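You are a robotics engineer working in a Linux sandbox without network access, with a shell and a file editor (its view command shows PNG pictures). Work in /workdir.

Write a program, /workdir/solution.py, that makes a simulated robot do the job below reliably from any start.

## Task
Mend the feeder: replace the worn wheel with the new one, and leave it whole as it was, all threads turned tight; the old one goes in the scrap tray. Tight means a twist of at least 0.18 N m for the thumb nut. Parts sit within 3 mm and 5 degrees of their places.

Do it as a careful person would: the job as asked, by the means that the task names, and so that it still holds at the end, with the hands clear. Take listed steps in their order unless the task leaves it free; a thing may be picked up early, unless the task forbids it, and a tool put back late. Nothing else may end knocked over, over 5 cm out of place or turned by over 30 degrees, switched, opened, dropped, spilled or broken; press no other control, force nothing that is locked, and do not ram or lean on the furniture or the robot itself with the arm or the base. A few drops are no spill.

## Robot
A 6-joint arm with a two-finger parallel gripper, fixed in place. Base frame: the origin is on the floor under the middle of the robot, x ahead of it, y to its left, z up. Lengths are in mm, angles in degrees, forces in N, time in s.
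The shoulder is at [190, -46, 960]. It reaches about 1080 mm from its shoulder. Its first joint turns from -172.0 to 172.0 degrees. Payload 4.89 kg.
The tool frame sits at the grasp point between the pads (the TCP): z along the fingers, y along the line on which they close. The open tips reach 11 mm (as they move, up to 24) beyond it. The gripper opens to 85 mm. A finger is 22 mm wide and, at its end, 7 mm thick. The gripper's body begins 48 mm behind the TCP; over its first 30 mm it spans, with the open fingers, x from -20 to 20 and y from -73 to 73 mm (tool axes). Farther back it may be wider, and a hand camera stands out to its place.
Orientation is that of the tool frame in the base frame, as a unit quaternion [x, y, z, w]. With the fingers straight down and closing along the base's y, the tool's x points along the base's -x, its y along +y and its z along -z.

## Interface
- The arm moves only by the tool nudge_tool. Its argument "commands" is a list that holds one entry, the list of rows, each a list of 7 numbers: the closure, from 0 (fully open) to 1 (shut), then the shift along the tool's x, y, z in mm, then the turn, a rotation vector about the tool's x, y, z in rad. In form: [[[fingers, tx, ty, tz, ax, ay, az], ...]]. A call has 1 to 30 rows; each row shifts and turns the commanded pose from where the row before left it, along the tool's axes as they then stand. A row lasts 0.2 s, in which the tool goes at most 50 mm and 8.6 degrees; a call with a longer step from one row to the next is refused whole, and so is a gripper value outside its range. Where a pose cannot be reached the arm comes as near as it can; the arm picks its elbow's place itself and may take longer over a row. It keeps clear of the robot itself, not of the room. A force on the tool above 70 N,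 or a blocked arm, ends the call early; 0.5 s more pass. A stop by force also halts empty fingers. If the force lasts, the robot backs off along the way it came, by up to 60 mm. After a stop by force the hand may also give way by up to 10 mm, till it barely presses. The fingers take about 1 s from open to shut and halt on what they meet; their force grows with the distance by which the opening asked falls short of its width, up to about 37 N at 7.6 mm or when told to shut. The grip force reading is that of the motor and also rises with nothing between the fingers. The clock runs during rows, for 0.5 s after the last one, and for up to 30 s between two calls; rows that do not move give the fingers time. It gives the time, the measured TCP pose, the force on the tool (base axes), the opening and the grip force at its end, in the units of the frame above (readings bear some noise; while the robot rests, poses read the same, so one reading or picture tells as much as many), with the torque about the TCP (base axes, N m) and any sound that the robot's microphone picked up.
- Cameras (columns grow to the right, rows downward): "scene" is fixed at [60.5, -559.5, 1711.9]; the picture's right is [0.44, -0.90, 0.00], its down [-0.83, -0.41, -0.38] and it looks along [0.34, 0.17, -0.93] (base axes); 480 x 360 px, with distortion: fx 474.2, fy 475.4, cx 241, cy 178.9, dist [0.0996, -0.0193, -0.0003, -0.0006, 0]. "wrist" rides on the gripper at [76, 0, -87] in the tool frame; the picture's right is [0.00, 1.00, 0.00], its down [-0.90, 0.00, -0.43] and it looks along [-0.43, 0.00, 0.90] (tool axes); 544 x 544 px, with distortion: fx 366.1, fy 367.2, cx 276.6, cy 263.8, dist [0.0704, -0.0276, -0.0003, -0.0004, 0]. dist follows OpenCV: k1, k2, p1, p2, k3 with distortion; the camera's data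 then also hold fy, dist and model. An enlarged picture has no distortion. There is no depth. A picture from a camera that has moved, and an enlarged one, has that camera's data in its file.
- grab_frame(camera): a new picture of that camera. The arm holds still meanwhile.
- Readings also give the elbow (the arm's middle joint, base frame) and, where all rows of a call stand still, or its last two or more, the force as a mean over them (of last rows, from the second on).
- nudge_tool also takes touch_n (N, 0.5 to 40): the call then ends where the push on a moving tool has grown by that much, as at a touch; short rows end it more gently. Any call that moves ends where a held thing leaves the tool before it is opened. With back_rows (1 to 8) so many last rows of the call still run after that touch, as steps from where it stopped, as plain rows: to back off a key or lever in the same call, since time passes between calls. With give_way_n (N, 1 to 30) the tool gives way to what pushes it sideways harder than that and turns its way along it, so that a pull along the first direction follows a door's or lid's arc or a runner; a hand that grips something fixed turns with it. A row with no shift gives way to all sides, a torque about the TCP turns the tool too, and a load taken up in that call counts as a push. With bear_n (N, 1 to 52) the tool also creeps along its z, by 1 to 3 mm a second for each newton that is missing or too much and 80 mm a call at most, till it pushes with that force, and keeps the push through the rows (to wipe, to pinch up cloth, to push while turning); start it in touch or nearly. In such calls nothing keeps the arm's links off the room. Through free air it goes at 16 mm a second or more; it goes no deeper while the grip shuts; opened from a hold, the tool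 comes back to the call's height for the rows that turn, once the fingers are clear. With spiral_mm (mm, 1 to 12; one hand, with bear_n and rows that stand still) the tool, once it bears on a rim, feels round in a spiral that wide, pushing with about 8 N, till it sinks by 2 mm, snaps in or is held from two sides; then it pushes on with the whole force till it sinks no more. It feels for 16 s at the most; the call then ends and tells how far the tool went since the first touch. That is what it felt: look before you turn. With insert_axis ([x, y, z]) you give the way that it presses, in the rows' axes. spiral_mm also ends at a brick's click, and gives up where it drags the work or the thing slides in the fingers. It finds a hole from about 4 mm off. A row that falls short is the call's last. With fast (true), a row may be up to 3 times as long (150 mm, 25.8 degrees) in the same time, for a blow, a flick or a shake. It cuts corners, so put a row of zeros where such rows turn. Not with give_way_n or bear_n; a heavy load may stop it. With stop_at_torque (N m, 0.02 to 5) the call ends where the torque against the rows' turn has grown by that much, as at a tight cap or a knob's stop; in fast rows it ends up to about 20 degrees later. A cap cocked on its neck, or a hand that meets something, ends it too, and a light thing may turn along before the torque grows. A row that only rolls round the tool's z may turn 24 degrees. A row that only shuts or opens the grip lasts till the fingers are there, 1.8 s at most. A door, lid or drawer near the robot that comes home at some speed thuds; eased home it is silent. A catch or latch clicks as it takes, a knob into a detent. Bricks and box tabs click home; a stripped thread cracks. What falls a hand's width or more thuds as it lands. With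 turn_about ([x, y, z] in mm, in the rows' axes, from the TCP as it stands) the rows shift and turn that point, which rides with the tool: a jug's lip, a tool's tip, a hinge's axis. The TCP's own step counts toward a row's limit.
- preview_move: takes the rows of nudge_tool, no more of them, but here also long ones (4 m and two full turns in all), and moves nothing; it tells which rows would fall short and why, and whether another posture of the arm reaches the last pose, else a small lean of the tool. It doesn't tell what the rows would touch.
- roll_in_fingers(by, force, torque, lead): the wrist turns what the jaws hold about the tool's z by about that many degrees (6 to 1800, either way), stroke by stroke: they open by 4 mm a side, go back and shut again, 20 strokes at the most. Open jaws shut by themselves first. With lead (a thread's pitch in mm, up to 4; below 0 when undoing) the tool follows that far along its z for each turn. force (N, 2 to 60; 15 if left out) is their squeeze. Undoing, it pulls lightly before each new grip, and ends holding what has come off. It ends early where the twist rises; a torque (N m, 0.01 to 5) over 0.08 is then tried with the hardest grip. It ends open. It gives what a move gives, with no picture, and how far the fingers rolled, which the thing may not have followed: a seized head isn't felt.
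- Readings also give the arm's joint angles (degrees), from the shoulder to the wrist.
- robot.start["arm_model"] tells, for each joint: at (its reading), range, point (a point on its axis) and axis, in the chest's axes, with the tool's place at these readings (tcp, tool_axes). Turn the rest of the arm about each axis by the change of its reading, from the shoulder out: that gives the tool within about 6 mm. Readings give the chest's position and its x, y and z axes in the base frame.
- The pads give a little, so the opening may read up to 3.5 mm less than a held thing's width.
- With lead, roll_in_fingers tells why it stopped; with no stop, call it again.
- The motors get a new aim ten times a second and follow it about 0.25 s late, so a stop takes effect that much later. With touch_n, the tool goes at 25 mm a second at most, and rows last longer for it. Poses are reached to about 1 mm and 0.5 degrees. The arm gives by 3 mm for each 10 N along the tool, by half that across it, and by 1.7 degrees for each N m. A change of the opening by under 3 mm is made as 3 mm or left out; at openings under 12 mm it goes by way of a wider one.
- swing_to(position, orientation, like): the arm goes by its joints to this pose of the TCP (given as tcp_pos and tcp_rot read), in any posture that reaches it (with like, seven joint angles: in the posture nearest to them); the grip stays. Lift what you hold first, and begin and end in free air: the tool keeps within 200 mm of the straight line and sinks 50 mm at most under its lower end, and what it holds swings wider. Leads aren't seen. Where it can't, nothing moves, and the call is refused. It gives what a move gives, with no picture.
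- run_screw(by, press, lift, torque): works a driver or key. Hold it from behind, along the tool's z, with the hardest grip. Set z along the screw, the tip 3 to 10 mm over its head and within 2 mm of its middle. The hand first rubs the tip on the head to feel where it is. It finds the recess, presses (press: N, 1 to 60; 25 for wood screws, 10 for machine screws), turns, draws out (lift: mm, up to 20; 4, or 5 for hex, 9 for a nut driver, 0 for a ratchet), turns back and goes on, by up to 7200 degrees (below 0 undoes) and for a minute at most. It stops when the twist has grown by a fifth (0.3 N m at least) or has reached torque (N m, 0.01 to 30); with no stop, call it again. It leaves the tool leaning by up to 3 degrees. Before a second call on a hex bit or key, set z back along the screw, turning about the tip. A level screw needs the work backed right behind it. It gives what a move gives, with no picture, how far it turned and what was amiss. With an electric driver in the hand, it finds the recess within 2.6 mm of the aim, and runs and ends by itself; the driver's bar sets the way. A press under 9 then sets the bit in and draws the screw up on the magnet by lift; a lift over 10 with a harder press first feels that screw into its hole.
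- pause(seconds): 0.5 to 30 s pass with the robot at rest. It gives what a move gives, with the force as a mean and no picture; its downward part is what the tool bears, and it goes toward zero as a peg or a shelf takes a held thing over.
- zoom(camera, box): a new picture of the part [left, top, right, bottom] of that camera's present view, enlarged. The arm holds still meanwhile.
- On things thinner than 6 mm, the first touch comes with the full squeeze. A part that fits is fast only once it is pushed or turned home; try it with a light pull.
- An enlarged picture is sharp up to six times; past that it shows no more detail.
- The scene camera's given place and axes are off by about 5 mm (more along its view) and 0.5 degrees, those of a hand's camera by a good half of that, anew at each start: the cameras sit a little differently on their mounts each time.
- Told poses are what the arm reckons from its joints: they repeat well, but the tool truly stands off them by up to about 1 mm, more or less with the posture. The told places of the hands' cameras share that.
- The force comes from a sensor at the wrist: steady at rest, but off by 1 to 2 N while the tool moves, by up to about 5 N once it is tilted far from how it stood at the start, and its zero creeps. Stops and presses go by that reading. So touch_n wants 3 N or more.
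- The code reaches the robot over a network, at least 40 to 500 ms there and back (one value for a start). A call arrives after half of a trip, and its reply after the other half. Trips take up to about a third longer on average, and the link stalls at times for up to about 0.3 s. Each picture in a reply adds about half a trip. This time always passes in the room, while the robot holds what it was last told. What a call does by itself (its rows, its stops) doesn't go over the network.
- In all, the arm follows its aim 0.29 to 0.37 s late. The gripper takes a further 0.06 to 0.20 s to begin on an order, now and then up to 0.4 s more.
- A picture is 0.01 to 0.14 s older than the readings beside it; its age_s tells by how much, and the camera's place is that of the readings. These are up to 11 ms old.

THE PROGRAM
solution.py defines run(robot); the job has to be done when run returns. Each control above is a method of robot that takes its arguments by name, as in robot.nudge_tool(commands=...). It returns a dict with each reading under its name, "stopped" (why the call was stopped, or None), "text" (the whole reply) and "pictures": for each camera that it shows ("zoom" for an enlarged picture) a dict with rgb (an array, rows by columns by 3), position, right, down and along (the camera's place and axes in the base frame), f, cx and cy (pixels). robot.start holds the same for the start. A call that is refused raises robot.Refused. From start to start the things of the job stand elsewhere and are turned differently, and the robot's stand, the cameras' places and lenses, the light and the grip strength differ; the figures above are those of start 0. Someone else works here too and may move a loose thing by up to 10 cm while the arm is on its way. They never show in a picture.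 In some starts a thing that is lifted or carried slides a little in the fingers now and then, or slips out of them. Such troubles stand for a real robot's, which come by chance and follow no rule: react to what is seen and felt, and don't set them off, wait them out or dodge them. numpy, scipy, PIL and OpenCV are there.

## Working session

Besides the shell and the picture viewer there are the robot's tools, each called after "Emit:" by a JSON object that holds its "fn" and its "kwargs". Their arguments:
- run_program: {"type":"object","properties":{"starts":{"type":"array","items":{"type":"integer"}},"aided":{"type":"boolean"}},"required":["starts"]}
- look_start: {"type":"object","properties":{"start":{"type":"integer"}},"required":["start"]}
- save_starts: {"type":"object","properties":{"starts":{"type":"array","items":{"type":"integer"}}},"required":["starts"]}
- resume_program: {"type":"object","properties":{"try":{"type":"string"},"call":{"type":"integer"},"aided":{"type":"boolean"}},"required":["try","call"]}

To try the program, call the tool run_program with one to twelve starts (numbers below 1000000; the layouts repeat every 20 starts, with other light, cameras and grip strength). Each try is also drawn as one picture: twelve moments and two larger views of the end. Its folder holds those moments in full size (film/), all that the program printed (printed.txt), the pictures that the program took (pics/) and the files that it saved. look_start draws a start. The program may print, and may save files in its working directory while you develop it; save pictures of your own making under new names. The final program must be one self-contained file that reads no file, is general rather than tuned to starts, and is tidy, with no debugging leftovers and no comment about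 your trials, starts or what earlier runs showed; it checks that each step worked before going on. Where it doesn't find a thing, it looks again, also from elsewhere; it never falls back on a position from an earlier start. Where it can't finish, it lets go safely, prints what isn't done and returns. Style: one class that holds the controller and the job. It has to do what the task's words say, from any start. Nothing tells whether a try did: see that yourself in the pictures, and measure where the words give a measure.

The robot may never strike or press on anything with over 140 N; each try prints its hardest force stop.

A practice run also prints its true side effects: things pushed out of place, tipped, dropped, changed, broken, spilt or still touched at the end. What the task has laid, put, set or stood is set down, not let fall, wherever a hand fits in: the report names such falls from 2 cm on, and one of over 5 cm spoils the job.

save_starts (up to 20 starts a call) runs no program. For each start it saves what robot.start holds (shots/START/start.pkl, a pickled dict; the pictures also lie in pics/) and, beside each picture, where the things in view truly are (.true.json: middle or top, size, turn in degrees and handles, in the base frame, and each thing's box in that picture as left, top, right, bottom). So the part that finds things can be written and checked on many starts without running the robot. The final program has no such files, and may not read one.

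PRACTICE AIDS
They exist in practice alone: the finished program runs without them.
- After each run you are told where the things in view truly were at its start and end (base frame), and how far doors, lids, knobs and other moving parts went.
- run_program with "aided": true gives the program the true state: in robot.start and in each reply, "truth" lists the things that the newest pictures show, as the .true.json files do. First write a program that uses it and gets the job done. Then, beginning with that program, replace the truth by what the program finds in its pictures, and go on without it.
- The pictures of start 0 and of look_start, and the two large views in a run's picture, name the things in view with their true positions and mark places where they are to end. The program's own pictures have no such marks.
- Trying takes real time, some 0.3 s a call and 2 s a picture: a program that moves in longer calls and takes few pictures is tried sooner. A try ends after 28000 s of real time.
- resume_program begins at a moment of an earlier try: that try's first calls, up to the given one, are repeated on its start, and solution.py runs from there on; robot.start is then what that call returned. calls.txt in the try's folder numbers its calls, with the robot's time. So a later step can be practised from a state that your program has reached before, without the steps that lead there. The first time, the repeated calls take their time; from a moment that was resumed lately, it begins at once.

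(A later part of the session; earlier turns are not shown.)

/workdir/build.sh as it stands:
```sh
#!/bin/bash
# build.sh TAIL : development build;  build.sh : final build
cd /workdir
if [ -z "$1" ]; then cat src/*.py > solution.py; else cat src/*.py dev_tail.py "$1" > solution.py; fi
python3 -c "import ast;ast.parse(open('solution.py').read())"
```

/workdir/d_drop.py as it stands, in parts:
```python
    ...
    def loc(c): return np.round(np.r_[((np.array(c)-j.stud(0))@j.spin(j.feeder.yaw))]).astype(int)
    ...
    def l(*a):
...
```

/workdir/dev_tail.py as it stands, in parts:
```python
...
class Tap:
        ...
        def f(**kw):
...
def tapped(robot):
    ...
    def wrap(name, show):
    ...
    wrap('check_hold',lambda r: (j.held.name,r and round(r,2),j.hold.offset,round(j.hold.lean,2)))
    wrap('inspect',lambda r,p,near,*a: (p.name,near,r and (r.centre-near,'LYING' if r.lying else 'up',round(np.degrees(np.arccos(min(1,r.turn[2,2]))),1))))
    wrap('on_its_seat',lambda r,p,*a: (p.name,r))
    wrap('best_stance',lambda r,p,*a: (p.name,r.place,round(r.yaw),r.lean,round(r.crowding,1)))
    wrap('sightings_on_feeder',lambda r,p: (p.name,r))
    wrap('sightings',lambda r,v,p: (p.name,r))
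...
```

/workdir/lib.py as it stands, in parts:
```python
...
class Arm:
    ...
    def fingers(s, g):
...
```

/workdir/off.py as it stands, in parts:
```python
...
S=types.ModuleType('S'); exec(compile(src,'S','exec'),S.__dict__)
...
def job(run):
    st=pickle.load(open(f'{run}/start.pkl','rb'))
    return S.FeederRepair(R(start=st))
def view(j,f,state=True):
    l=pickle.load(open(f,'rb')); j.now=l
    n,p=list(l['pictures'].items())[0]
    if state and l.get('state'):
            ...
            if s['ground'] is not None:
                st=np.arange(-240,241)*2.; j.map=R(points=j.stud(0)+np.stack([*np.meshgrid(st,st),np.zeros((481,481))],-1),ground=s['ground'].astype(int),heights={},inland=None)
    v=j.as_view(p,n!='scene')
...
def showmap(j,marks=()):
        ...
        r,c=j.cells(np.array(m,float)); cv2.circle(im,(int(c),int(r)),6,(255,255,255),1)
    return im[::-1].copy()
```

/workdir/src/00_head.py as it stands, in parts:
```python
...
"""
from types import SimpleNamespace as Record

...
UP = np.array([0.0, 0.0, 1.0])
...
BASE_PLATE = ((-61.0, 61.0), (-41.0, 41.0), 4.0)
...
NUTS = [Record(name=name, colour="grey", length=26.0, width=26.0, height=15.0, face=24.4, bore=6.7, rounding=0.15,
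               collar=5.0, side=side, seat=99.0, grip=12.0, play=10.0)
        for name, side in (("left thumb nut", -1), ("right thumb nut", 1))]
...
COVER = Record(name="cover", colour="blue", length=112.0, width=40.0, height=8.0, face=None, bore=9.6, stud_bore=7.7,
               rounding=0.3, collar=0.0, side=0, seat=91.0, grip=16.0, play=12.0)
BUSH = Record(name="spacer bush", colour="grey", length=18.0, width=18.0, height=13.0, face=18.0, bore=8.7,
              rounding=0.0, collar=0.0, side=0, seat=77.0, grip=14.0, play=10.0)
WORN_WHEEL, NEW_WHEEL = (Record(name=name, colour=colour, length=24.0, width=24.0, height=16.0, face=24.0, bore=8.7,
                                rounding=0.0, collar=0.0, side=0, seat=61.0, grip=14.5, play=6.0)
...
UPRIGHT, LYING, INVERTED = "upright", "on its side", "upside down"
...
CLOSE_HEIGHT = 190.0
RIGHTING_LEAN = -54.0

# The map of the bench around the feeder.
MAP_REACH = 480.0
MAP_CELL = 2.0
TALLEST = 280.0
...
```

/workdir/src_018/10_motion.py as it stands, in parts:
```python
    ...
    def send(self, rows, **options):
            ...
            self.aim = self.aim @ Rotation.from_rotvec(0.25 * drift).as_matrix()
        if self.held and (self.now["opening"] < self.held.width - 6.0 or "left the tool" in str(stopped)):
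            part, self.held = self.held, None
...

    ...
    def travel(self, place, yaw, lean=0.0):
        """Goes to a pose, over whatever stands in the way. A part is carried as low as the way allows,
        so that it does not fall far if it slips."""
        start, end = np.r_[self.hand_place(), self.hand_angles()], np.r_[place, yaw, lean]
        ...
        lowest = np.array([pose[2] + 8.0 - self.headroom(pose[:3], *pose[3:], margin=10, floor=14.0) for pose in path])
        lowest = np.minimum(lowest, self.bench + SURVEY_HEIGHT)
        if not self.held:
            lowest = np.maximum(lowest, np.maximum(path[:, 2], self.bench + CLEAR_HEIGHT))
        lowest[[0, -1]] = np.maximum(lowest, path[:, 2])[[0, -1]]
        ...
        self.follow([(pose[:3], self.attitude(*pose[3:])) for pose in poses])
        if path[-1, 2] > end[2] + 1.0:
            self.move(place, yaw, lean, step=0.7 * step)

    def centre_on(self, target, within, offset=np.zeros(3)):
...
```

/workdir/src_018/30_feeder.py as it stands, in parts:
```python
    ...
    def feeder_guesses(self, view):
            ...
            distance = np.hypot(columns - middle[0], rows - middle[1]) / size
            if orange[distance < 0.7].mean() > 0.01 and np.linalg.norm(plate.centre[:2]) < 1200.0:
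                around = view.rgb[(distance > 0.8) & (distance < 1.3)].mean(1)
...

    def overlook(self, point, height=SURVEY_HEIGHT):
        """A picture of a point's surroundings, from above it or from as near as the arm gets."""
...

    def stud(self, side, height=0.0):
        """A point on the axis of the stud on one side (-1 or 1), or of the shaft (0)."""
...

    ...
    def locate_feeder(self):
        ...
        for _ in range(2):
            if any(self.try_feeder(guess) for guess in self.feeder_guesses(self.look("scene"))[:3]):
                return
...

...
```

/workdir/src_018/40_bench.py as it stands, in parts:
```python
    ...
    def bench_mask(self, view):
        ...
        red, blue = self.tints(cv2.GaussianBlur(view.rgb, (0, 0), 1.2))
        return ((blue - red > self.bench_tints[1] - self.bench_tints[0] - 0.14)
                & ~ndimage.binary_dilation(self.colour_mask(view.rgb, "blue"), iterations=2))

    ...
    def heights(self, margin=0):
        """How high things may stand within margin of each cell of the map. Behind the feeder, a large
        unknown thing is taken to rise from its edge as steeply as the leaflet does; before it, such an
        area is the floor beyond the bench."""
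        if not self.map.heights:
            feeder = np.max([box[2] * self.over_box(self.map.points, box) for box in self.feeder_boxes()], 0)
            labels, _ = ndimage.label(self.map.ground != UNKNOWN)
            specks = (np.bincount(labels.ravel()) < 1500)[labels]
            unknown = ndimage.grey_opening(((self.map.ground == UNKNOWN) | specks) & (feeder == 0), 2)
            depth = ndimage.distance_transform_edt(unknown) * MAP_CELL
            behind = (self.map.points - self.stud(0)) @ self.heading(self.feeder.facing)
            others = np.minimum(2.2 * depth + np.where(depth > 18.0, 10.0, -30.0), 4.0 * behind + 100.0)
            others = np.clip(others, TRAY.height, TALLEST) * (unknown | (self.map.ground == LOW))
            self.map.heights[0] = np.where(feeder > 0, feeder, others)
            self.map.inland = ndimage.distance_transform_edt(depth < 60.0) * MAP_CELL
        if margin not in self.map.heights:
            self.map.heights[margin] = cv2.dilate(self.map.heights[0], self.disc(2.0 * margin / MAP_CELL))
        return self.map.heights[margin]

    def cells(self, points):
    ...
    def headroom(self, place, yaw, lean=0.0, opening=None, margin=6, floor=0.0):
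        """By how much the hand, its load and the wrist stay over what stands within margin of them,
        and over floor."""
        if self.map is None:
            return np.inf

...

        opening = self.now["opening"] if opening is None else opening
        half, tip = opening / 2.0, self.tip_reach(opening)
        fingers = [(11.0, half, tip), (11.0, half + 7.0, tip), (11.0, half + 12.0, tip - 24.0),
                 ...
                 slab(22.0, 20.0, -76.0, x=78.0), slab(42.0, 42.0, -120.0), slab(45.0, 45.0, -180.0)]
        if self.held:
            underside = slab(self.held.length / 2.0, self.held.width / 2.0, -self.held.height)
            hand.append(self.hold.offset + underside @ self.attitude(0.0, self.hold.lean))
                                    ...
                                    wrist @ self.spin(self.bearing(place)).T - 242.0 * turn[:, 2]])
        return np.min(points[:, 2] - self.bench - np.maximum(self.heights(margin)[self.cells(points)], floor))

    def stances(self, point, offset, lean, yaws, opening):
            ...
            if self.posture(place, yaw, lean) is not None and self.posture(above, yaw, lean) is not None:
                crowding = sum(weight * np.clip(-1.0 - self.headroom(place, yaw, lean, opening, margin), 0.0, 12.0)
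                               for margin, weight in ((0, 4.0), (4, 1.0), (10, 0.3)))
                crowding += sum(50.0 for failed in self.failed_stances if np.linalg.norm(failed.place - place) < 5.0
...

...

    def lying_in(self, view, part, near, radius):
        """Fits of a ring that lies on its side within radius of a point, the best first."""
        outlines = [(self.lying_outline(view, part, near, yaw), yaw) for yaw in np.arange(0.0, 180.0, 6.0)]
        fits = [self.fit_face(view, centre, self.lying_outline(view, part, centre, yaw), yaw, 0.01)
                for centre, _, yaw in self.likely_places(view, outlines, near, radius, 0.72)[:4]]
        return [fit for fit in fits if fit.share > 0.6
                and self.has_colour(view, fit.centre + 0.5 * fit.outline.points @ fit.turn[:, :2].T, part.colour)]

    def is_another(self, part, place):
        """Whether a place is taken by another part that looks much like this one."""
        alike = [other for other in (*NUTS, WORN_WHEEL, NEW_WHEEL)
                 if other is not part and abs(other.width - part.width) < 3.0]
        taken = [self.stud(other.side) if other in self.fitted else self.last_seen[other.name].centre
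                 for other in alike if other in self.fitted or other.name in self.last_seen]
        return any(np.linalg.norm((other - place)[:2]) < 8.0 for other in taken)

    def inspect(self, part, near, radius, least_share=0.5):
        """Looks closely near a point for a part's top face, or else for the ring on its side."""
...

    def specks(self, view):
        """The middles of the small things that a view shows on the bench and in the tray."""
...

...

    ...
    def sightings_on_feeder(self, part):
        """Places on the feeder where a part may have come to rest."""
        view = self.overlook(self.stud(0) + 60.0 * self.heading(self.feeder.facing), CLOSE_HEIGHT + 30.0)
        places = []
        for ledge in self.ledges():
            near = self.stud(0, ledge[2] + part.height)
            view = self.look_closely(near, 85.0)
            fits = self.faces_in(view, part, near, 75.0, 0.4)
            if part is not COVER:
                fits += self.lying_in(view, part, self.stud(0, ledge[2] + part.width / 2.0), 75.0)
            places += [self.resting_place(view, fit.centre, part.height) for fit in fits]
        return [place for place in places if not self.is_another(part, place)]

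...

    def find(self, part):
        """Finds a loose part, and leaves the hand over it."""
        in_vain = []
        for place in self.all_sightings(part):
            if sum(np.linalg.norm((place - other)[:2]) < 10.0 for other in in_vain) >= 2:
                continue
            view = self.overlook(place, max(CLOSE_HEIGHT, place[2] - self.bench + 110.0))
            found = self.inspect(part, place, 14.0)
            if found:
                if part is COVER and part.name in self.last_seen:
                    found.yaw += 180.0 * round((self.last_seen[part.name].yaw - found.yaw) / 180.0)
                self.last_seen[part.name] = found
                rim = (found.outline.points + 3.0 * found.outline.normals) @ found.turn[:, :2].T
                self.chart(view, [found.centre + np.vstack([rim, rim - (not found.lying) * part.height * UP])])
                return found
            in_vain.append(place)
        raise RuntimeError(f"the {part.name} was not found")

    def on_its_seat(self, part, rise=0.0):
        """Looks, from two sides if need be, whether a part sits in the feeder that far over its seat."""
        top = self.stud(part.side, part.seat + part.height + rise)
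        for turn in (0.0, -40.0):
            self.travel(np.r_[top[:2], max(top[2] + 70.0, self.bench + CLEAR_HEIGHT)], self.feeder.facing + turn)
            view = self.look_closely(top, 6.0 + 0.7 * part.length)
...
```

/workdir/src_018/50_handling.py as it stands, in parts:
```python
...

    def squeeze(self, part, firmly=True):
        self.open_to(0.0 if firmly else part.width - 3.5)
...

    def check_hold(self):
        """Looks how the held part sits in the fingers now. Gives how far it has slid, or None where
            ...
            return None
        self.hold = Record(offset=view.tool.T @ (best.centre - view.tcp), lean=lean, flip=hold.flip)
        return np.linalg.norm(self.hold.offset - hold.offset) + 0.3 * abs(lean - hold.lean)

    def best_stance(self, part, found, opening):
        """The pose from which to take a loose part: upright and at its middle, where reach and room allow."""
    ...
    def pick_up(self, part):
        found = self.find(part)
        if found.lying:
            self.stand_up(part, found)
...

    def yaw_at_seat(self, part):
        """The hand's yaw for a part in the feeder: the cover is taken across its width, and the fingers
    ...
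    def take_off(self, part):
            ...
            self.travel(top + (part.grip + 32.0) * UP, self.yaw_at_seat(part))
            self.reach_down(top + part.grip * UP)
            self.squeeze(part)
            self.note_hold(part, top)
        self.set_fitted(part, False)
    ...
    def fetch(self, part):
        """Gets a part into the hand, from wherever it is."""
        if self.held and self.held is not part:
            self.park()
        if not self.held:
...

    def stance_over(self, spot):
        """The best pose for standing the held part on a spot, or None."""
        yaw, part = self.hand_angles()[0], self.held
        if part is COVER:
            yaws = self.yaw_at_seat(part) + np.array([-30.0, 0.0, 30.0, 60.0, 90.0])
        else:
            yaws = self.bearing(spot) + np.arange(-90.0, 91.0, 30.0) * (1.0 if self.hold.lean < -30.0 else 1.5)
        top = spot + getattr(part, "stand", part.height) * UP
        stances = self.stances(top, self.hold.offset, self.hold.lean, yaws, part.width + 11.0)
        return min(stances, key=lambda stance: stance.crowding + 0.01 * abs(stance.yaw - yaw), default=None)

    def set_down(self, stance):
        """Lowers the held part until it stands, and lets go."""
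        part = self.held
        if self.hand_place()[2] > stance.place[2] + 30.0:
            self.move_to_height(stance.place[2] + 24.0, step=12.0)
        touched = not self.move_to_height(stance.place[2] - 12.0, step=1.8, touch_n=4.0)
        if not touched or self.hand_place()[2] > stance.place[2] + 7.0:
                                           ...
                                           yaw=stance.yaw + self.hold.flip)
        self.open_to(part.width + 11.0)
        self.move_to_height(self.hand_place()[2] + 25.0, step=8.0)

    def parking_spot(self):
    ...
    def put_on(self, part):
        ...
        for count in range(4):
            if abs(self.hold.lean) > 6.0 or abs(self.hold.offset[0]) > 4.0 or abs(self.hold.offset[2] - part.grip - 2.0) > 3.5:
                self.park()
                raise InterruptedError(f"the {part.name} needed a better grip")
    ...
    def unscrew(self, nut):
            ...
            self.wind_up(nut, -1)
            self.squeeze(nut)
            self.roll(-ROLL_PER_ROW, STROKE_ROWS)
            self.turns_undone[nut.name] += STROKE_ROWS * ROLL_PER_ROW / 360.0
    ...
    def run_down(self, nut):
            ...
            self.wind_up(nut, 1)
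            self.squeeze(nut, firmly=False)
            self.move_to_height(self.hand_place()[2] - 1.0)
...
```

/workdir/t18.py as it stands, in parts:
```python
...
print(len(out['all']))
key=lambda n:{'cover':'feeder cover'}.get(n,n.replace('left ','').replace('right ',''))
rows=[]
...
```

View /workdir/m.png

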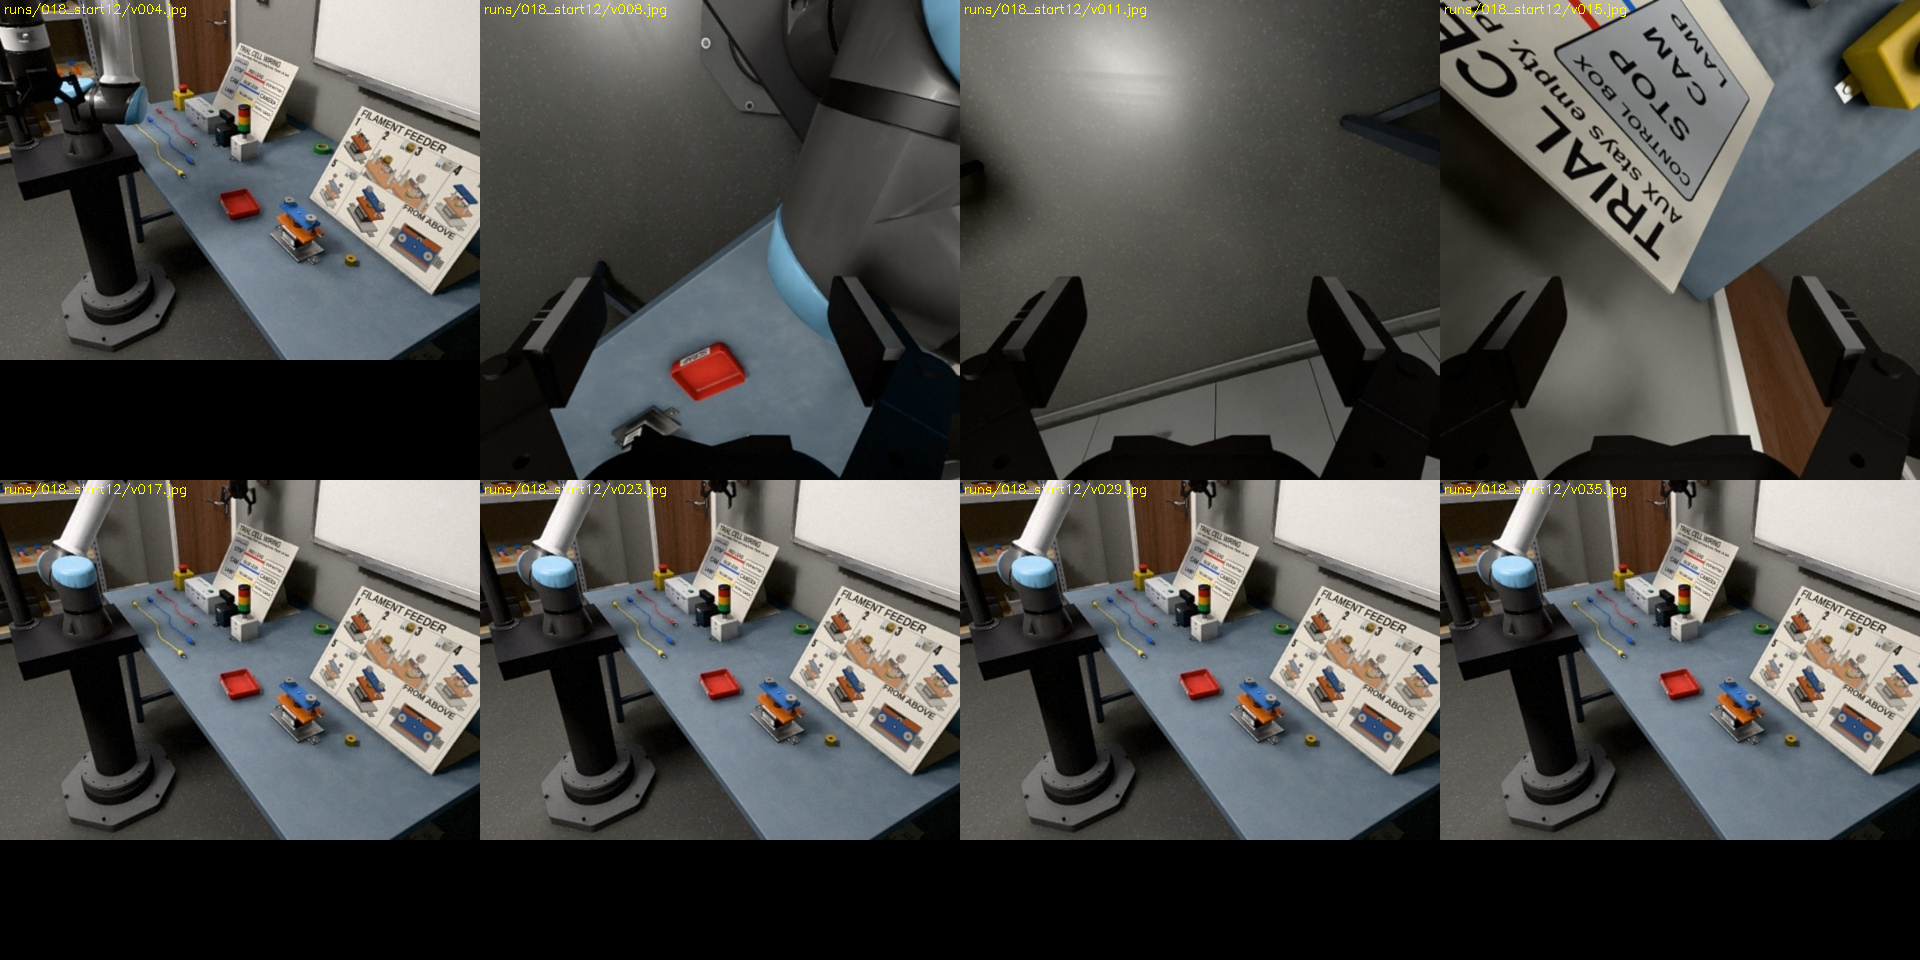

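```bash
cd /workdir && ls shots | tr '\n' ' '; cat > t21.py <<'E'
from off import *
import json,os
def check(tag,st,truth):
    j=S.FeederRepair(R(start=st)); v=j.as_view(st['pictures']['scene'],False)
    g=j.feeder_guesses(v); d=[int(np.linalg.norm((x.centre-truth)[:2])) for x in g]
    near=[(int(np.linalg.norm((p.centre-truth)[:2])),int(p.length),int(p.width)) for p in j.patches(v,j.colour_mask(v.rgb,'blue'),839) if np.linalg.norm((p.centre-truth)[:2])<80]
    if not d or d[0]>40 or len(sys.argv)>1: print(tag,d,near)
for s in sorted(os.listdir('shots'),key=int):
    st=pickle.load(open(f'shots/{s}/start.pkl','rb'))
    t=[x for f in glob.glob(f'shots/{s}/pics/*.true.json') for x in (lambda d:d if isinstance(d,list) else d.get('things',d))(json.load(open(f))) if x['name']=='feeder cover']
    if not t: print(s,'no truth'); continue
    check(s,st,np.array(t[0]['centre']))
for r in sorted(glob.glob('runs/01[2-8]_start*')):
    if not os.path.exists(r+'/start.pkl'): continue
    st=pickle.load(open(r+'/start.pkl','rb')); t=[x for x in st.get('truth') or [] if x['name']=='feeder cover']
    if t: check(r,st,np.array(t[0]['centre']))
E
python3 t21.py
```

```text
0 1 10 11 12 13 14 15 16 17 18 19 2 3 4 5 6 7 8 9 2 [73, 14, 190, 242] [(69, 25, 14), (14, 150, 73), (73, 101, 21)]
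4 [254, 7, 234] [(7, 126, 59)]
5 [155, 5, 124, 534, 239] [(41, 46, 19), (5, 116, 44)]
6 [361, 26, 268] [(26, 123, 56)]
12 [1627, 1240, 2, 262, 204] [(2, 123, 56)]
14 [189, 132] []
17 [129, 17, 196] [(17, 140, 72)]
19 [236, 9, 289] [(9, 121, 54)]
runs/015_start4 [254, 7, 234] [(7, 126, 59)]
runs/016_start2 [73, 14, 190, 242] [(69, 25, 14), (14, 150, 73), (73, 101, 21)]
runs/016_start4 [254, 7, 234] [(7, 126, 59)]
runs/017_start2 [73, 14, 190, 242] [(69, 25, 14), (14, 150, 73), (73, 101, 21)]
runs/017_start4 [254, 7, 234] [(7, 126, 59)]
runs/018_start12 [1627, 1240, 2, 262, 204] [(2, 123, 56)]
runs/018_start14 [189, 132] []
runs/018_start17 [129, 17, 196] [(17, 140, 72)]
runs/018_start5 [155, 5, 124, 534, 239] [(41, 46, 19), (5, 116, 44)]
runs/018_start6 [361, 26, 268] [(26, 123, 56)]
```

```bash
cd /workdir && python3 - <<'E'
def edit(p,pairs):
    s=open(p).read()
    for old,new in pairs:
        if isinstance(old,tuple): old=s[s.index(old[0]):(s.index(old[1],s.index(old[0])) if old[1] else len(s))]
        assert s.count(old)==1,(p,old,s.count(old))
        s=s.replace(old,new)
    open(p,'w').write(s)
import inspect
open('ed.py','w').write('''def edit(p,pairs):
    s=open('/workdir/src/'+p).read()
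    for old,new in pairs:
        if isinstance(old,tuple): old=s[s.index(old[0]):(s.index(old[1],s.index(old[0])) if old[1] else len(s))]
        assert s.count(old)==1,(p,old,s.count(old))
        s=s.replace(old,new)
    open('/workdir/src/'+p,'w').write(s)
''')
E
python3 - <<'E'
import sys; sys.path.insert(0,'/workdir')
from ed import edit
edit('00_head.py',[
("RIGHTING_LEAN = -54.0\n","TURNING_LEAN = 35.0\nTURNED_LEAN = -54.0\n"),
("MAP_REACH = 480.0\n","MAP_REACH = 540.0\nOWN_GROUND = 320.0\n"),
])
edit('10_motion.py',[
('''        if self.held and (self.now["opening"] < self.held.width - 6.0 or''','''        if self.held and (self.now["opening"] < self.hold.width - 6.0 or'''),
('''        """Goes to a pose, over whatever stands in the way. A part is carried as low as the way allows,
        so that it does not fall far if it slips."""''','''        """Goes to a pose, over whatever stands in the way, and feels its way down where room is scarce.
        A part is carried as low as the way allows, so that it does not fall far if it slips."""'''),
('''        lowest = np.minimum(lowest, self.bench + SURVEY_HEIGHT)
''','''        lowest = np.minimum(lowest, self.bench + SURVEY_HEIGHT)
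        roomy = max(lowest[-1], end[2])
'''),
('''        if path[-1, 2] > end[2] + 1.0:
            self.move(place, yaw, lean, step=0.7 * step)
''','''        if path[-1, 2] > roomy + 1.0:
            self.move(np.r_[place[:2], roomy], yaw, lean, step=0.7 * step)
        if roomy > end[2] + 1.0 and not self.move(place, yaw, lean, step=5.0, touch_n=6.0):
            raise InterruptedError("the hand met something on its way down")
'''),
])
edit('30_feeder.py',[
('''            if orange[distance < 0.7].mean() > 0.01 and np.linalg.norm(plate.centre[:2]) < 1200.0:''',
 '''            if orange[distance < 0.7].mean() > 0.01 and 420.0 < np.linalg.norm(plate.centre[:2]) < 1150.0:'''),
(("    def overlook(","    def stud("),'''    def overlook(self, point, height=SURVEY_HEIGHT, turn=0.0):
        """A picture of a point's surroundings, from above it or from as near as the arm gets. The camera
        stands on the robot's side of the point, or turned round it by so much."""
        bearing = self.bearing(point)
        for yaw, back in [(bearing + turn, 0)] + [(bearing, back) for back in range(0, 700, 25)]:
            place = np.r_[point[:2], self.bench + height] - back * self.heading(yaw)
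            lean = min(np.degrees(np.arctan2(0.6 * back, height + 90.0)), 30.0)
            place[2] += max(0.0, 15.0 - self.headroom(place, yaw, lean, margin=10))
            place[2] = min(place[2], self.bench + SURVEY_HEIGHT)
            if self.posture(place, yaw, lean) is not None:
                self.travel(place, yaw, lean)
                break
        view = self.look()
        if self.map:
            self.chart(view)
        return view

'''),
('''self.look("scene"))[:3]):''','''self.look("scene"))[:6]):'''),
])
edit('40_bench.py',[
(('''        """How high things may stand within margin''','''        if margin not in self.map.heights:'''),
'''        """How high things may stand within margin of each cell of the map. Behind the feeder, a large
        unknown thing is taken to rise from its edge as steeply as the leaflet does, and far from the feeder
        to be tall throughout; before the feeder, such an area is the floor beyond the bench."""
        if not self.map.heights:
            feeder = np.max([box[2] * self.over_box(self.map.points, box) for box in self.feeder_boxes()], 0)
            labels, _ = ndimage.label(self.map.ground != UNKNOWN)
            specks = (np.bincount(labels.ravel()) < 1500)[labels]
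            unknown = ndimage.grey_opening(((self.map.ground == UNKNOWN) | specks) & (feeder == 0), 2)
            depth = ndimage.distance_transform_edt(unknown) * MAP_CELL
            away = self.map.points - self.stud(0)
            foreign = (depth > 24.0) & (np.linalg.norm(away, axis=2) > OWN_GROUND)
            foreign = ndimage.distance_transform_edt(~foreign) * MAP_CELL < 50.0
            others = np.where(foreign, TALLEST, 2.2 * depth + np.where(depth > 18.0, 10.0, -30.0))
            others = np.minimum(others, 4.0 * away @ self.heading(self.feeder.facing) + 100.0)
            others = np.clip(others, TRAY.height, TALLEST) * (unknown | (self.map.ground == LOW))
            self.map.heights[0] = np.where(feeder > 0, feeder, others)
            self.map.inland = ndimage.distance_transform_edt(depth < 60.0) * MAP_CELL
'''),
(('''        """By how much the hand, its load''','''        if self.map is None:'''),
'''        """By how much the hand and the wrist stay over what stands within margin of them, and over floor.
        With no opening given, the hand is taken as it is now, with its load."""
'''),
('''        opening = self.now["opening"] if opening is None else opening
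''','''        loaded = self.held and opening is None
        opening = self.now["opening"] if opening is None else opening
'''),
(('''        if self.held:
            underside''','''        return np.min(points[:, 2]'''),
'''        if loaded:
            underside = slab(self.held.length / 2.0, self.held.width / 2.0, -self.hold.rise)
            hand.append(self.hold.offset + underside @ self.attitude(0.0, self.hold.lean))
        turn, arm = self.attitude(yaw, lean), self.spin(self.bearing(place))
        wrist, link = -242.0 * turn[:, 2], np.cross(arm[:, 1], turn[:, 2])
        forearm = wrist + 100.0 * link / np.linalg.norm(link) - 65.0 * arm[:, 1]
        points = place + np.vstack([np.vstack(hand) @ turn.T, wrist + slab(55.0, 55.0, -62.0) @ arm.T,
                                    forearm + slab(55.0, 120.0, -62.0) @ arm.T])
'''),
('''                crowding = sum(weight * np.clip(-1.0 - self.headroom(place, yaw, lean, opening, margin), 0.0, 12.0)
''','''                crowding = sum(weight * np.clip(-1.0 - self.headroom(place, yaw, lean, opening, margin), 0.0, 30.0)
'''),
(("    def lying_in(","    def is_another("),'''    def lying_in(self, view, part, near, radius):
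        """Fits of a ring that lies on its side within radius of a point, the best first."""
        is_nut = part in NUTS
        outlines = [(self.lying_outline(view, part, near, yaw, knurled=is_nut), yaw)
                    for yaw in np.arange(0.0, 360.0 if is_nut else 180.0, 6.0)]
        fits = [self.fit_face(view, centre, self.lying_outline(view, part, centre, yaw), yaw, 0.01)
                for centre, _, yaw in self.likely_places(view, outlines, near, radius, 0.47 if is_nut else 0.68)[:4]]
        return [fit for fit in fits if fit.share > 0.6
                and self.has_colour(view, fit.centre + 0.5 * fit.outline.points @ fit.turn[:, :2].T, part.colour)]

    def inverted_in(self, view, nut, near, radius):
        """Fits of a nut that stands on its head within radius of a point, the best first."""
        starts = self.likely_places(view, [(self.inverted_outline(view, nut, near), 0.0)], near, radius, 0.66)
        fits = [self.fit_face(view, top, self.inverted_outline(view, nut, top), 0.0, 0.3) for top, _, _ in starts[:2]]
        return [fit for fit in fits if fit.share > 0.6]

'''),
(("    def inspect(","    def specks("),'''    def poses_in(self, view, part, near, radius, least_share):
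        """The ways in which a view shows a part within radius of a point where its top may be. Each has a
        centre and that centre's rise over the ground: the middle of an upright part's top, else of its
        widest stretch."""
        if part in NUTS:
            for fit in self.inverted_in(view, part, near, radius):
                rise = (part.height - part.collar) / 2.0
                yield Record(pose=INVERTED, centre=fit.centre + (rise - part.height) * UP, rise=rise, yaw=0.0)
        for fit in self.faces_in(view, part, near, radius, least_share):
            if -6.0 < fit.centre[2] - near[2] < 20.0:
                yield Record(pose=UPRIGHT, centre=fit.centre, rise=part.height, yaw=fit.yaw)
        if part is not COVER:
            for fit in self.lying_in(view, part, self.resting_place(view, near, part.face / 2.0), radius):
                yield Record(pose=LYING, centre=fit.centre, rise=part.face / 2.0, yaw=fit.yaw)

    def inspect(self, part, near, radius, least_share=0.5):
        """Looks closely for a part near a point."""
        view = self.look_closely(near, radius + 0.7 * part.length)
        return next((found for found in self.poses_in(view, part, near, radius, least_share)
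                     if not self.is_another(part, found.centre)), None)

'''),
('''            view = self.look_closely(near, 85.0)
            fits = self.faces_in(view, part, near, 75.0, 0.4)
            if part is not COVER:
                fits += self.lying_in(view, part, self.stud(0, ledge[2] + part.width / 2.0), 75.0)
            places += [self.resting_place(view, fit.centre, part.height) for fit in fits]
''','''            view = self.look_closely(near, 85.0)
            places += [self.resting_place(view, found.centre, part.height)
                       for found in self.poses_in(view, part, near, 75.0, 0.4)]
'''),
('''        view = self.overlook(self.stud(0) + 60.0 * self.heading(self.feeder.facing), CLOSE_HEIGHT + 30.0)
''','''        self.overlook(self.stud(0) + 60.0 * self.heading(self.feeder.facing), CLOSE_HEIGHT + 30.0)
'''),
(("    def find(self","    def on_its_seat("),'''    def find(self, part):
        """Finds a loose part, and leaves the hand over it. A place that showed nothing is looked at again
        from other sides, in case the feeder hid it."""
        in_vain = []
        for place in self.all_sightings(part):
            looks = sum(np.linalg.norm((place - other)[:2]) < 10.0 for other in in_vain)
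            if looks > 2:
                continue
            view = self.overlook(place, max(CLOSE_HEIGHT, place[2] - self.bench + 110.0), (0.0, -110.0, 110.0)[looks])
            found = self.inspect(part, place, 14.0)
            if found:
                if part is COVER and part.name in self.last_seen:
                    found.yaw += 180.0 * round((self.last_seen[part.name].yaw - found.yaw) / 180.0)
                self.last_seen[part.name] = found
                outline, lying = self.outline(part), found.pose == LYING
                rim = (outline.points + (3.0 + 3.0 * lying) * outline.normals) @ self.spin(found.yaw)[:, :2].T
                foot = found.centre - found.rise * UP + rim
                self.chart(view, [np.vstack([foot, foot + (part.width if lying else part.height) * UP])])
                return found
            in_vain.append(place)
        raise RuntimeError(f"the {part.name} was not found")

'''),
])
edit('50_handling.py',[
(("    def squeeze(","    def check_hold("),'''    def squeeze(self, part, width, firmly=True):
        self.open_to(0.0 if firmly else width - 3.5)
        if not -5.0 < self.now["opening"] - width < 2.0 or self.now["finger_force"] < 5.0:
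            raise InterruptedError(f"the fingers did not close on the {part.name}")

    def note_hold(self, part, centre, **details):
        """Notes how a part sits in the fingers. offset: where its centre is in the tool frame; lean, pose, rise:
        at what lean of the hand it is to be set down, how it will then rest and how high that centre will be;
        flip: by how much its yaw differs from the hand's; settled: whether it was upright when taken."""
        offset = self.hand_turn().T @ (centre - self.hand_place()) * [1.0, 0.0, 1.0]
        usual = dict(lean=self.hand_angles()[1], pose=UPRIGHT, rise=part.height, flip=0.0, settled=True)
        self.held, self.hold = part, Record(offset=offset, width=self.now["opening"], **{**usual, **details})

'''),
('''        self.hold = Record(offset=view.tool.T @ (best.centre - view.tcp), lean=lean, flip=hold.flip)
        return np.linalg.norm(self.hold.offset - hold.offset) + 0.3 * abs(lean - hold.lean)
''','''        slid = np.linalg.norm(best.centre - top) + 0.3 * abs(lean - hold.lean)
        hold.offset, hold.lean = view.tool.T @ (best.centre - view.tcp), lean
        return slid
'''),
(("    def best_stance(","    def yaw_at_seat("),'''    def grips(self, part, found, lean, aside, turns, width):
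        """The stances for taking a loose part across a width, with the hand turned against it by one of
        turns, and the part that far aside of the fingers' middle. The finger tips stay clear of the ground."""
        corner = (11.0 - aside * np.sign(lean)) * np.sin(np.radians(abs(lean)))
        depth = min(TIP_REACH - part.grip if found.pose == UPRIGHT else 4.0,
                    (found.rise - 1.6 - corner) / np.cos(np.radians(lean)))
        offset = np.array([aside, 0.0, self.tip_reach(width) - depth])
        centre = found.centre + (width != part.width) * part.collar / 2.0 * self.heading(found.yaw)
        stances = self.stances(centre, offset, lean, found.yaw + np.array(turns), width + 11.0)
        for stance in stances:
            stance.width, stance.centre = width, centre
            liked = found.yaw if found.pose == LYING or part is COVER else self.feeder.facing
            stance.cost = stance.crowding + 0.01 * abs(stance.yaw - self.unwound(centre, liked))
        return stances

    def best_stance(self, part, found):
        """The pose from which to take a loose part: upright and at its middle, where reach and room allow."""
        ways = [((0.0, 180.0) if found.pose == LYING or part is COVER else np.arange(0.0, 360.0, 15.0), part.width)]
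        ways += [((90.0, 270.0), part.height)] * (found.pose == LYING)
        choices = []
        for aside, lean in product((0.0, -6.0, 6.0), (0.0, 10.0, 18.0, 26.0, -15.0)):
            for way in ways:
                choices += [(stance.cost + 0.2 * abs(lean) + 6.0 * bool(lean or aside), stance)
                            for stance in self.grips(part, found, lean, aside, *way)]
            if choices and min(cost for cost, _ in choices) < 6.0:
                break
        if not choices:
            raise RuntimeError(f"the {part.name} is out of reach")
        return min(choices, key=lambda choice: choice[0])[1]

    def turning_stance(self, part, found):
        """A pose from which leaning the hand right over turns a part a quarter turn toward upright, or None."""
        if found.pose == INVERTED:
            stances = self.grips(part, found, TURNING_LEAN, 5.5, np.arange(0.0, 360.0, 15.0), part.width)
        else:
            stances = self.grips(part, found, TURNING_LEAN, -2.0 if part in NUTS else 0.0,
                                 (0.0,) if part in NUTS else (0.0, 180.0), part.width)
        return min((stance for stance in stances if stance.crowding < 5.0), key=lambda stance: stance.cost, default=None)

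    def grasp(self, part, found, stance):
        """Takes hold of a loose part that has just been found, and lifts it a little."""
        try:
            self.open_to(stance.width + 11.0)
            self.travel(stance.place + 30.0 * UP, stance.yaw, stance.lean)
            near = self.inspect(part, found.centre, 8.0, 0.4) if found.pose == UPRIGHT else found
            if near is None or near.pose != found.pose:
                raise InterruptedError(f"the {part.name} is not where it was seen")
            if part is COVER:
                self.move(self.hand_place(), stance.yaw + (near.yaw - stance.yaw + 90.0) % 180.0 - 90.0)
            self.reach_down(stance.place + near.centre - found.centre)
            self.squeeze(part, stance.width)
        except InterruptedError:
            self.failed_stances.append(stance)
            raise
        self.note_hold(part, stance.centre + near.centre - found.centre, pose=found.pose, rise=found.rise,
                       flip=90.0 * (round((found.yaw - stance.yaw) / 90.0) % 4), settled=found.pose == UPRIGHT)
        self.move_to_height(self.hand_place()[2] + 22.0, step=8.0)

    def stand_up(self, part):
        """Finds a loose part and sees to it that it stands upright. A part that has no room to be turned
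        is first moved to a spot that has."""
        for _ in range(6):
            found = self.find(part)
            if found.pose == UPRIGHT:
                return found
            stance = self.turning_stance(part, found)
            self.grasp(part, found, stance or self.best_stance(part, found))
            if stance:
                self.hold.lean, self.hold.flip = TURNED_LEAN, 0.0
                self.hold.pose, self.hold.rise = ((LYING, part.face / 2.0) if found.pose == INVERTED
                                                  else (UPRIGHT, (part.height + part.collar) / 2.0))
            self.park()
        raise InterruptedError(f"the {part.name} is still {found.pose}")

    def pick_up(self, part):
        found = self.stand_up(part)
        self.grasp(part, found, self.best_stance(part, found))
        self.check_hold()

'''),
('''            self.reach_down(top + part.grip * UP)
            self.squeeze(part)
''','''            self.reach_down(top + part.grip * UP)
            self.squeeze(part, part.width)
'''),
('''        if self.held and self.held is not part:
''','''        if self.held and not (self.held is part and self.hold.settled):
'''),
(("    def stance_over(","    def set_down("),'''    def stance_over(self, spot):
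        """The best pose for setting the held part down on a spot, or None. A part that will not be upright
        needs room to be turned from there."""
        part, hold, centre = self.held, self.hold, spot + self.hold.rise * UP
        if part is COVER:
            yaws = self.yaw_at_seat(part) + np.array([-30.0, 0.0, 30.0, 60.0, 90.0])
        else:
            yaws = self.bearing(spot) + np.arange(-150.0, 151.0, 45.0 if hold.settled else 20.0)
        stances = self.stances(centre, hold.offset, hold.lean, yaws, hold.width + 11.0)
        for stance in stances:
            if hold.pose != UPRIGHT:
                found = Record(pose=hold.pose, centre=centre, rise=hold.rise, yaw=stance.yaw + hold.flip)
                stance.crowding += 0.0 if stance.crowding > 5.0 or self.turning_stance(part, found) else 20.0
        return min(stances, key=lambda stance: stance.crowding + 0.01 * abs(stance.yaw - self.hand_angles()[0]),
                   default=None)

'''),
('''        self.open_to(part.width + 11.0)
        self.move_to_height(self.hand_place()[2] + 25.0, step=8.0)
''','''        self.open_to(self.hold.width + 11.0)
        self.move_to_height(self.hand_place()[2] + 25.0, step=8.0)
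'''),
('''            self.squeeze(nut)
            self.roll(-ROLL''','''            self.squeeze(nut, nut.width)
            self.roll(-ROLL'''),
("self.squeeze(nut, firmly=False)","self.squeeze(nut, nut.width, firmly=False)"),
('''        self.squeeze(nut)
        for _ in range(30):''','''        self.squeeze(nut, nut.width)
        for _ in range(30):'''),
])
edit('00_head.py',[("from types import","from itertools import product\nfrom types import")])
edit('60_job.py',[
('''            found = self.find(part)
            if not found.lying and not self.over_box(found.centre, BASE_PLATE, part.length / 2.0):''','''            found = self.stand_up(part)
            if not self.over_box(found.centre, BASE_PLATE, part.length / 2.0):'''),
])
E
grep -n "lying\b\|\.lying\|RIGHTING" src/*.py dev_tail.py | cut -c1-160
```

```text
src/40_bench.py:212:        outlines = [(self.lying_outline(view, part, near, yaw, knurled=is_nut), yaw)
src/40_bench.py:214:        fits = [self.fit_face(view, centre, self.lying_outline(view, part, centre, yaw), yaw, 0.01)
src/40_bench.py:245:            for fit in self.lying_in(view, part, self.resting_place(view, near, part.face / 2.0), radius):
src/40_bench.py:316:                outline, lying = self.outline(part), found.pose == LYING
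src/40_bench.py:317:                rim = (outline.points + (3.0 + 3.0 * lying) * outline.normals) @ self.spin(found.yaw)[:, :2].T
src/40_bench.py:319:                self.chart(view, [np.vstack([foot, foot + (part.width if lying else part.height) * UP])])
dev_tail.py:49:    wrap('inspect',lambda r,p,near,*a: (p.name,near,r and (r.centre-near,'LYING' if r.lying else 'up',round(np.degrees(np.arccos(min(1,r.turn[2,2
```

```bash
cd /workdir && grep -h -B4 "# draw_back" runs/018_start{6,9,13,14,7}/log.txt >/dev/null; for k in 6 9 13; do grep -A0 "check_hold '\|best_stance" runs/018_start$k/log.txt | grep -B1 -A1 -v ", 0.0, 0.0$" | grep "best_stance" | grep -v ", 0.0, 0.0$"| cut -c1-100; done
python3 - <<'E'
import sys; sys.path.insert(0,'/workdir')
from ed import edit
edit('40_bench.py',[
('''        return ((blue - red > self.bench_tints[1] - self.bench_tints[0] - 0.14)
''','''        return ((blue - red > self.bench_tints[1] - self.bench_tints[0] - 0.14) & (blue > self.bench_tints[1] - 0.35)
''')])
edit('50_handling.py',[
('''            if abs(self.hold.lean) > 6.0 or abs(self.hold.offset[0]) > 4.0 or abs(self.hold.offset[2] - part.grip - 2.0) > 3.5:
''','''            aside, _, deep = self.hold.offset
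            if abs(self.hold.lean) > 6.0 or abs(aside) > 4.0 or not -2.5 < deep - part.grip < 5.5:
''')])
s=open('dev_tail.py').read()
s=s.replace("r and (r.centre-near,'LYING' if r.lying else 'up',round(np.degrees(np.arccos(min(1,r.turn[2,2]))),1))","r and (r.centre-near,r.pose,round(r.yaw))")
s=s.replace("    wrap('sightings_on_feeder'","    wrap('grasp',lambda r,p,f,s: (p.name,f.pose,s.place,round(s.yaw),s.lean,round(s.crowding,1)))\n    wrap('sightings_on_feeder'")
open('dev_tail.py','w').write(s)
s=open('off.py').read()
s=s.replace("st=np.arange(-240,241)*2.; j.map=R(points=j.stud(0)+np.stack([*np.meshgrid(st,st),np.zeros((481,481))],-1)","N=len(s['ground']); st=(np.arange(N)-N//2)*2.; j.map=R(points=j.stud(0)+np.stack([*np.meshgrid(st,st),np.zeros((N,N))],-1)")
s=s.replace("    return im[::-1].copy()","    return cv2.resize(im[::-1].copy(),(481,481),interpolation=cv2.INTER_NEAREST)")
open('off.py','w').write(s)
E
cat > t22.py <<'E'
from off import *
import time
# offline: turning feasibility in each layout
for k in (0,3,5,6,7,9,11,13,14,16,17):
    r=f'runs/018_start{k}'; j=job(r)
    n=[l.split()[0] for l in open(r+'/log.txt') if 'grab look<l<overlook<park' in l or 'grab look<l<overlook<all_s' in l]
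    n=[x for x in n if int(x)>95][0]
    v=view(j,f'{r}/v{int(n):03d}.pkl'); j.now=dict(j.now,opening=25.5); j.aim=j.hand_turn()
    out=[]
    for pose,rise,off,lean in ((S.LYING,12.2,[5.5,0,23],-54),(S.UPRIGHT,10,[-2,0,20],-54),(S.LYING,12.2,[0,0,19.5],0)):
        j.held=S.NUT; j.hold=R(offset=np.array(off,float),width=25.5,lean=lean,pose=pose,rise=rise,flip=0.,settled=False)
        t=time.time()
        try:
            spot,st=j.parking_spot(); loc=(spot-j.stud(0))@j.spin(j.feeder.yaw)
            out.append(f'{loc[:2].round()} yaw{st.yaw-j.bearing(spot):.0f} {time.time()-t:.1f}s')
        except InterruptedError: out.append(f'NONE {time.time()-t:.1f}s')
    print(k,j.stud(0)[:2].round(),*out,sep=' | ')
E
python3 t22.py
```

```text
   # best_stance 'cover', [745.43, 396.48, 768.61], 8, 0.0, 7.0
   # best_stance 'new wheel', [615.03, 329.34, 831.16], 90, 0.0, 3.6
   # best_stance 'new wheel', [598.83, 445.86, 770.03], 105, 0.0, 1.2
   # best_stance 'left thumb nut', [529.08, 348.65, 768.94], 15, 0.0, 3.6
   # best_stance 'left thumb nut', [677.15, 414.44, 767.57], -90, 0.0, 15.6
   # best_stance 'left thumb nut', [677.01, 411.8 , 770.25], 90, -15.0, 15.6
   # best_stance 'spacer bush', [ 412.09, -576.81,  766.83], -90, 0.0, 3.6
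   # best_stance 'right thumb nut', [ 402.74, -607.69,  772.35], 88, 0.0, 63.6
   # best_stance 'right thumb nut', [ 402.45, -606.99,  772.35], 84, 0.0, 63.6
   # best_stance 'right thumb nut', [ 402.64, -606.31,  772.35], 89, 0.0, 63.6
   # best_stance 'right thumb nut', [ 402.61, -606.39,  772.35], -89, 0.0, 63.6
   # best_stance 'right thumb nut', [ 401.85, -613.41,  772.35], 83, 0.0, 63.6
   # best_stance 'cover', [ 387.77, -664.16,  763.93], -83, 0.0, 3.6
   # best_stance 'spacer bush', [ 545.16, -560.91,  766.54], 15, 0.0, 2.1
   # best_stance 'spacer bush', [ 591.81, -645.2 ,  766.56], 0, 0.0, 15.6
   # best_stance 'right thumb nut', [ 530.91, -107.57,  772.05], -1, 0.0, 3.6
   # best_stance 'right thumb nut', [ 531.1 , -107.69,  772.05], -1, 0.0, 3.6
   # best_stance 'right thumb nut', [ 531.24, -107.31,  772.05], -1, 0.0, 3.6
   # best_stance 'right thumb nut', [ 531.14, -107.32,  772.05], -1, 0.0, 3.6
   # best_stance 'right thumb nut', [ 531.14, -107.34,  772.05], -1, 0.0, 3.6
   # best_stance 'right thumb nut', [ 531.13, -107.28,  772.05], -1, 0.0, 3.6
0 | [ 455. -530.] | [110. -60.] yaw-150 3.0s | [-110.  -50.] yaw-110 0.2s | [-110.  -50.] yaw10 0.3s
3 | [630. 356.] | [130.  40.] yaw-90 9.9s | [-20. 100.] yaw130 0.1s | [-20. 100.] yaw-50 0.2s
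5 | [ 455. -630.] | [-110.  -60.] yaw-90 0.4s | [-110.  -60.] yaw-90 0.2s | [-110.  -60.] yaw-10 0.2s
6 | [630. 355.] | [-140.   -9.] yaw-110 0.5s | [-140.   -9.] yaw-110 0.2s | [-140.   -9.] yaw-10 0.3s
7 | [ 455. -730.] | [-90. -80.] yaw-70 11.9s | [-120.   50.] yaw-150 0.2s | [-120.   50.] yaw-10 0.3s
9 | [ 405. -680.] | [-130.   -0.] yaw-110 4.4s | [-40.  90.] yaw130 0.3s | [-80.  90.] yaw-50 0.2s
11 | [ 505. -580.] | [ -49. -100.] yaw130 12.7s | [-10. -90.] yaw-50 0.2s | [-10. -90.] yaw10 0.3s
13 | [ 455. -580.] | [140. -10.] yaw-110 2.3s | [  0. -90.] yaw-50 0.2s | [  0. -90.] yaw10 0.3s
14 | [ 455. -630.] | [-110.  -60.] yaw-90 0.5s | [-110.  -60.] yaw-90 0.2s | [-110.  -60.] yaw-10 0.3s
16 | [ 506. -580.] | [-140.   -0.] yaw-150 0.4s | [-140.   -0.] yaw70 0.2s | [-140.   -0.] yaw-10 0.3s
17 | [ 505. -629.] | [ -39. -100.] yaw130 5.8s | [ 11. -90.] yaw-70 0.2s | [ 11. -90.] yaw10 0.2s
```

```bash
cd /workdir && cat > d_toss.py <<'E'
def run(robot):
    import sys, random, builtins
    tap,j=tapped(robot)
    rnd=random.Random(int(abs(sum(robot.start['tcp_pos']))*100)+SEED)
    out=open('toss.txt','w')
    def say(*a): out.write(' '.join(str(x) for x in a)+'\n'); out.flush()
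    globals()['print']=lambda *a: say('     ',tap.n,*[str(x)[:90] for x in a])
    def loc(c): return np.round(np.r_[((np.array(c)-j.stud(0))@j.spin(j.feeder.yaw))]).astype(int)
    look=j.look; pend={}
    def l(*a):
        v=look(*a)
        if pend:
            part=pend['p']; key={'cover':'feeder cover'}.get(part.name,part.name.replace('left ','').replace('right ',''))
            ts=[t for t in tap.truth or [] if t['name']==key and 'centre' in t and not j.is_another(part,np.array(t['centre']))]
            if ts: pend.clear(); say('   landed',*[(str(loc(t['centre'])),t['tilt']) for t in ts])
        return v
    j.look=l
    def toss(part):
        j.fetch(part)
        for _ in range(50):
            spot=j.stud(0)+j.spin(j.feeder.yaw)@[rnd.uniform(-140,140),rnd.uniform(-40,85),0]
            yaw=j.unwound(spot,j.feeder.facing-(90 if part is COVER else 0)+rnd.uniform(-40,40)); lean=rnd.choice(LEANS(part))
            place=spot+rnd.uniform(45,100)*UP
            place[2]+=max(0,8-j.headroom(place,yaw,lean,margin=10))
            if place[2]<j.bench+150 and j.posture(place,yaw,lean) is not None: break
        j.travel(place,yaw,lean)
        j.last_seen[part.name]=Record(centre=j.hand_place(),yaw=yaw+j.hold.flip)
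        j.open_to(part.width+10); j.draw_back(); pend['p']=part
        say('TOSS',part.name,loc(place),lean,'call',tap.n)
    try:
        j.attempt(j.survey)
        for part,n in PLAN:
            if part is NEW_WHEEL: j.attempt(j.scrap,WORN_WHEEL)
            for _ in range(n):
                j.attempt(toss,part)
                j.attempt(lambda: (j.look_for_fall_back(part),j.fetch(part))); say('   in hand at',tap.n)
            j.attempt(j.put_aside,part)
        builtins.print('all tosses recovered')
    except RuntimeError as e: builtins.print('FAILED',str(e)[:80],tap.n)
    except Exception: builtins.print(traceback.format_exc()[-1200:])
SEED=1
LEANS=lambda p: (0,) if p is COVER else (0,-35,-50)
PLAN=[(NUTS[0],4),(NUTS[1],2),(COVER,4),(BUSH,2)]
E
./build.sh d_toss.py
```

```text
(no output)
```

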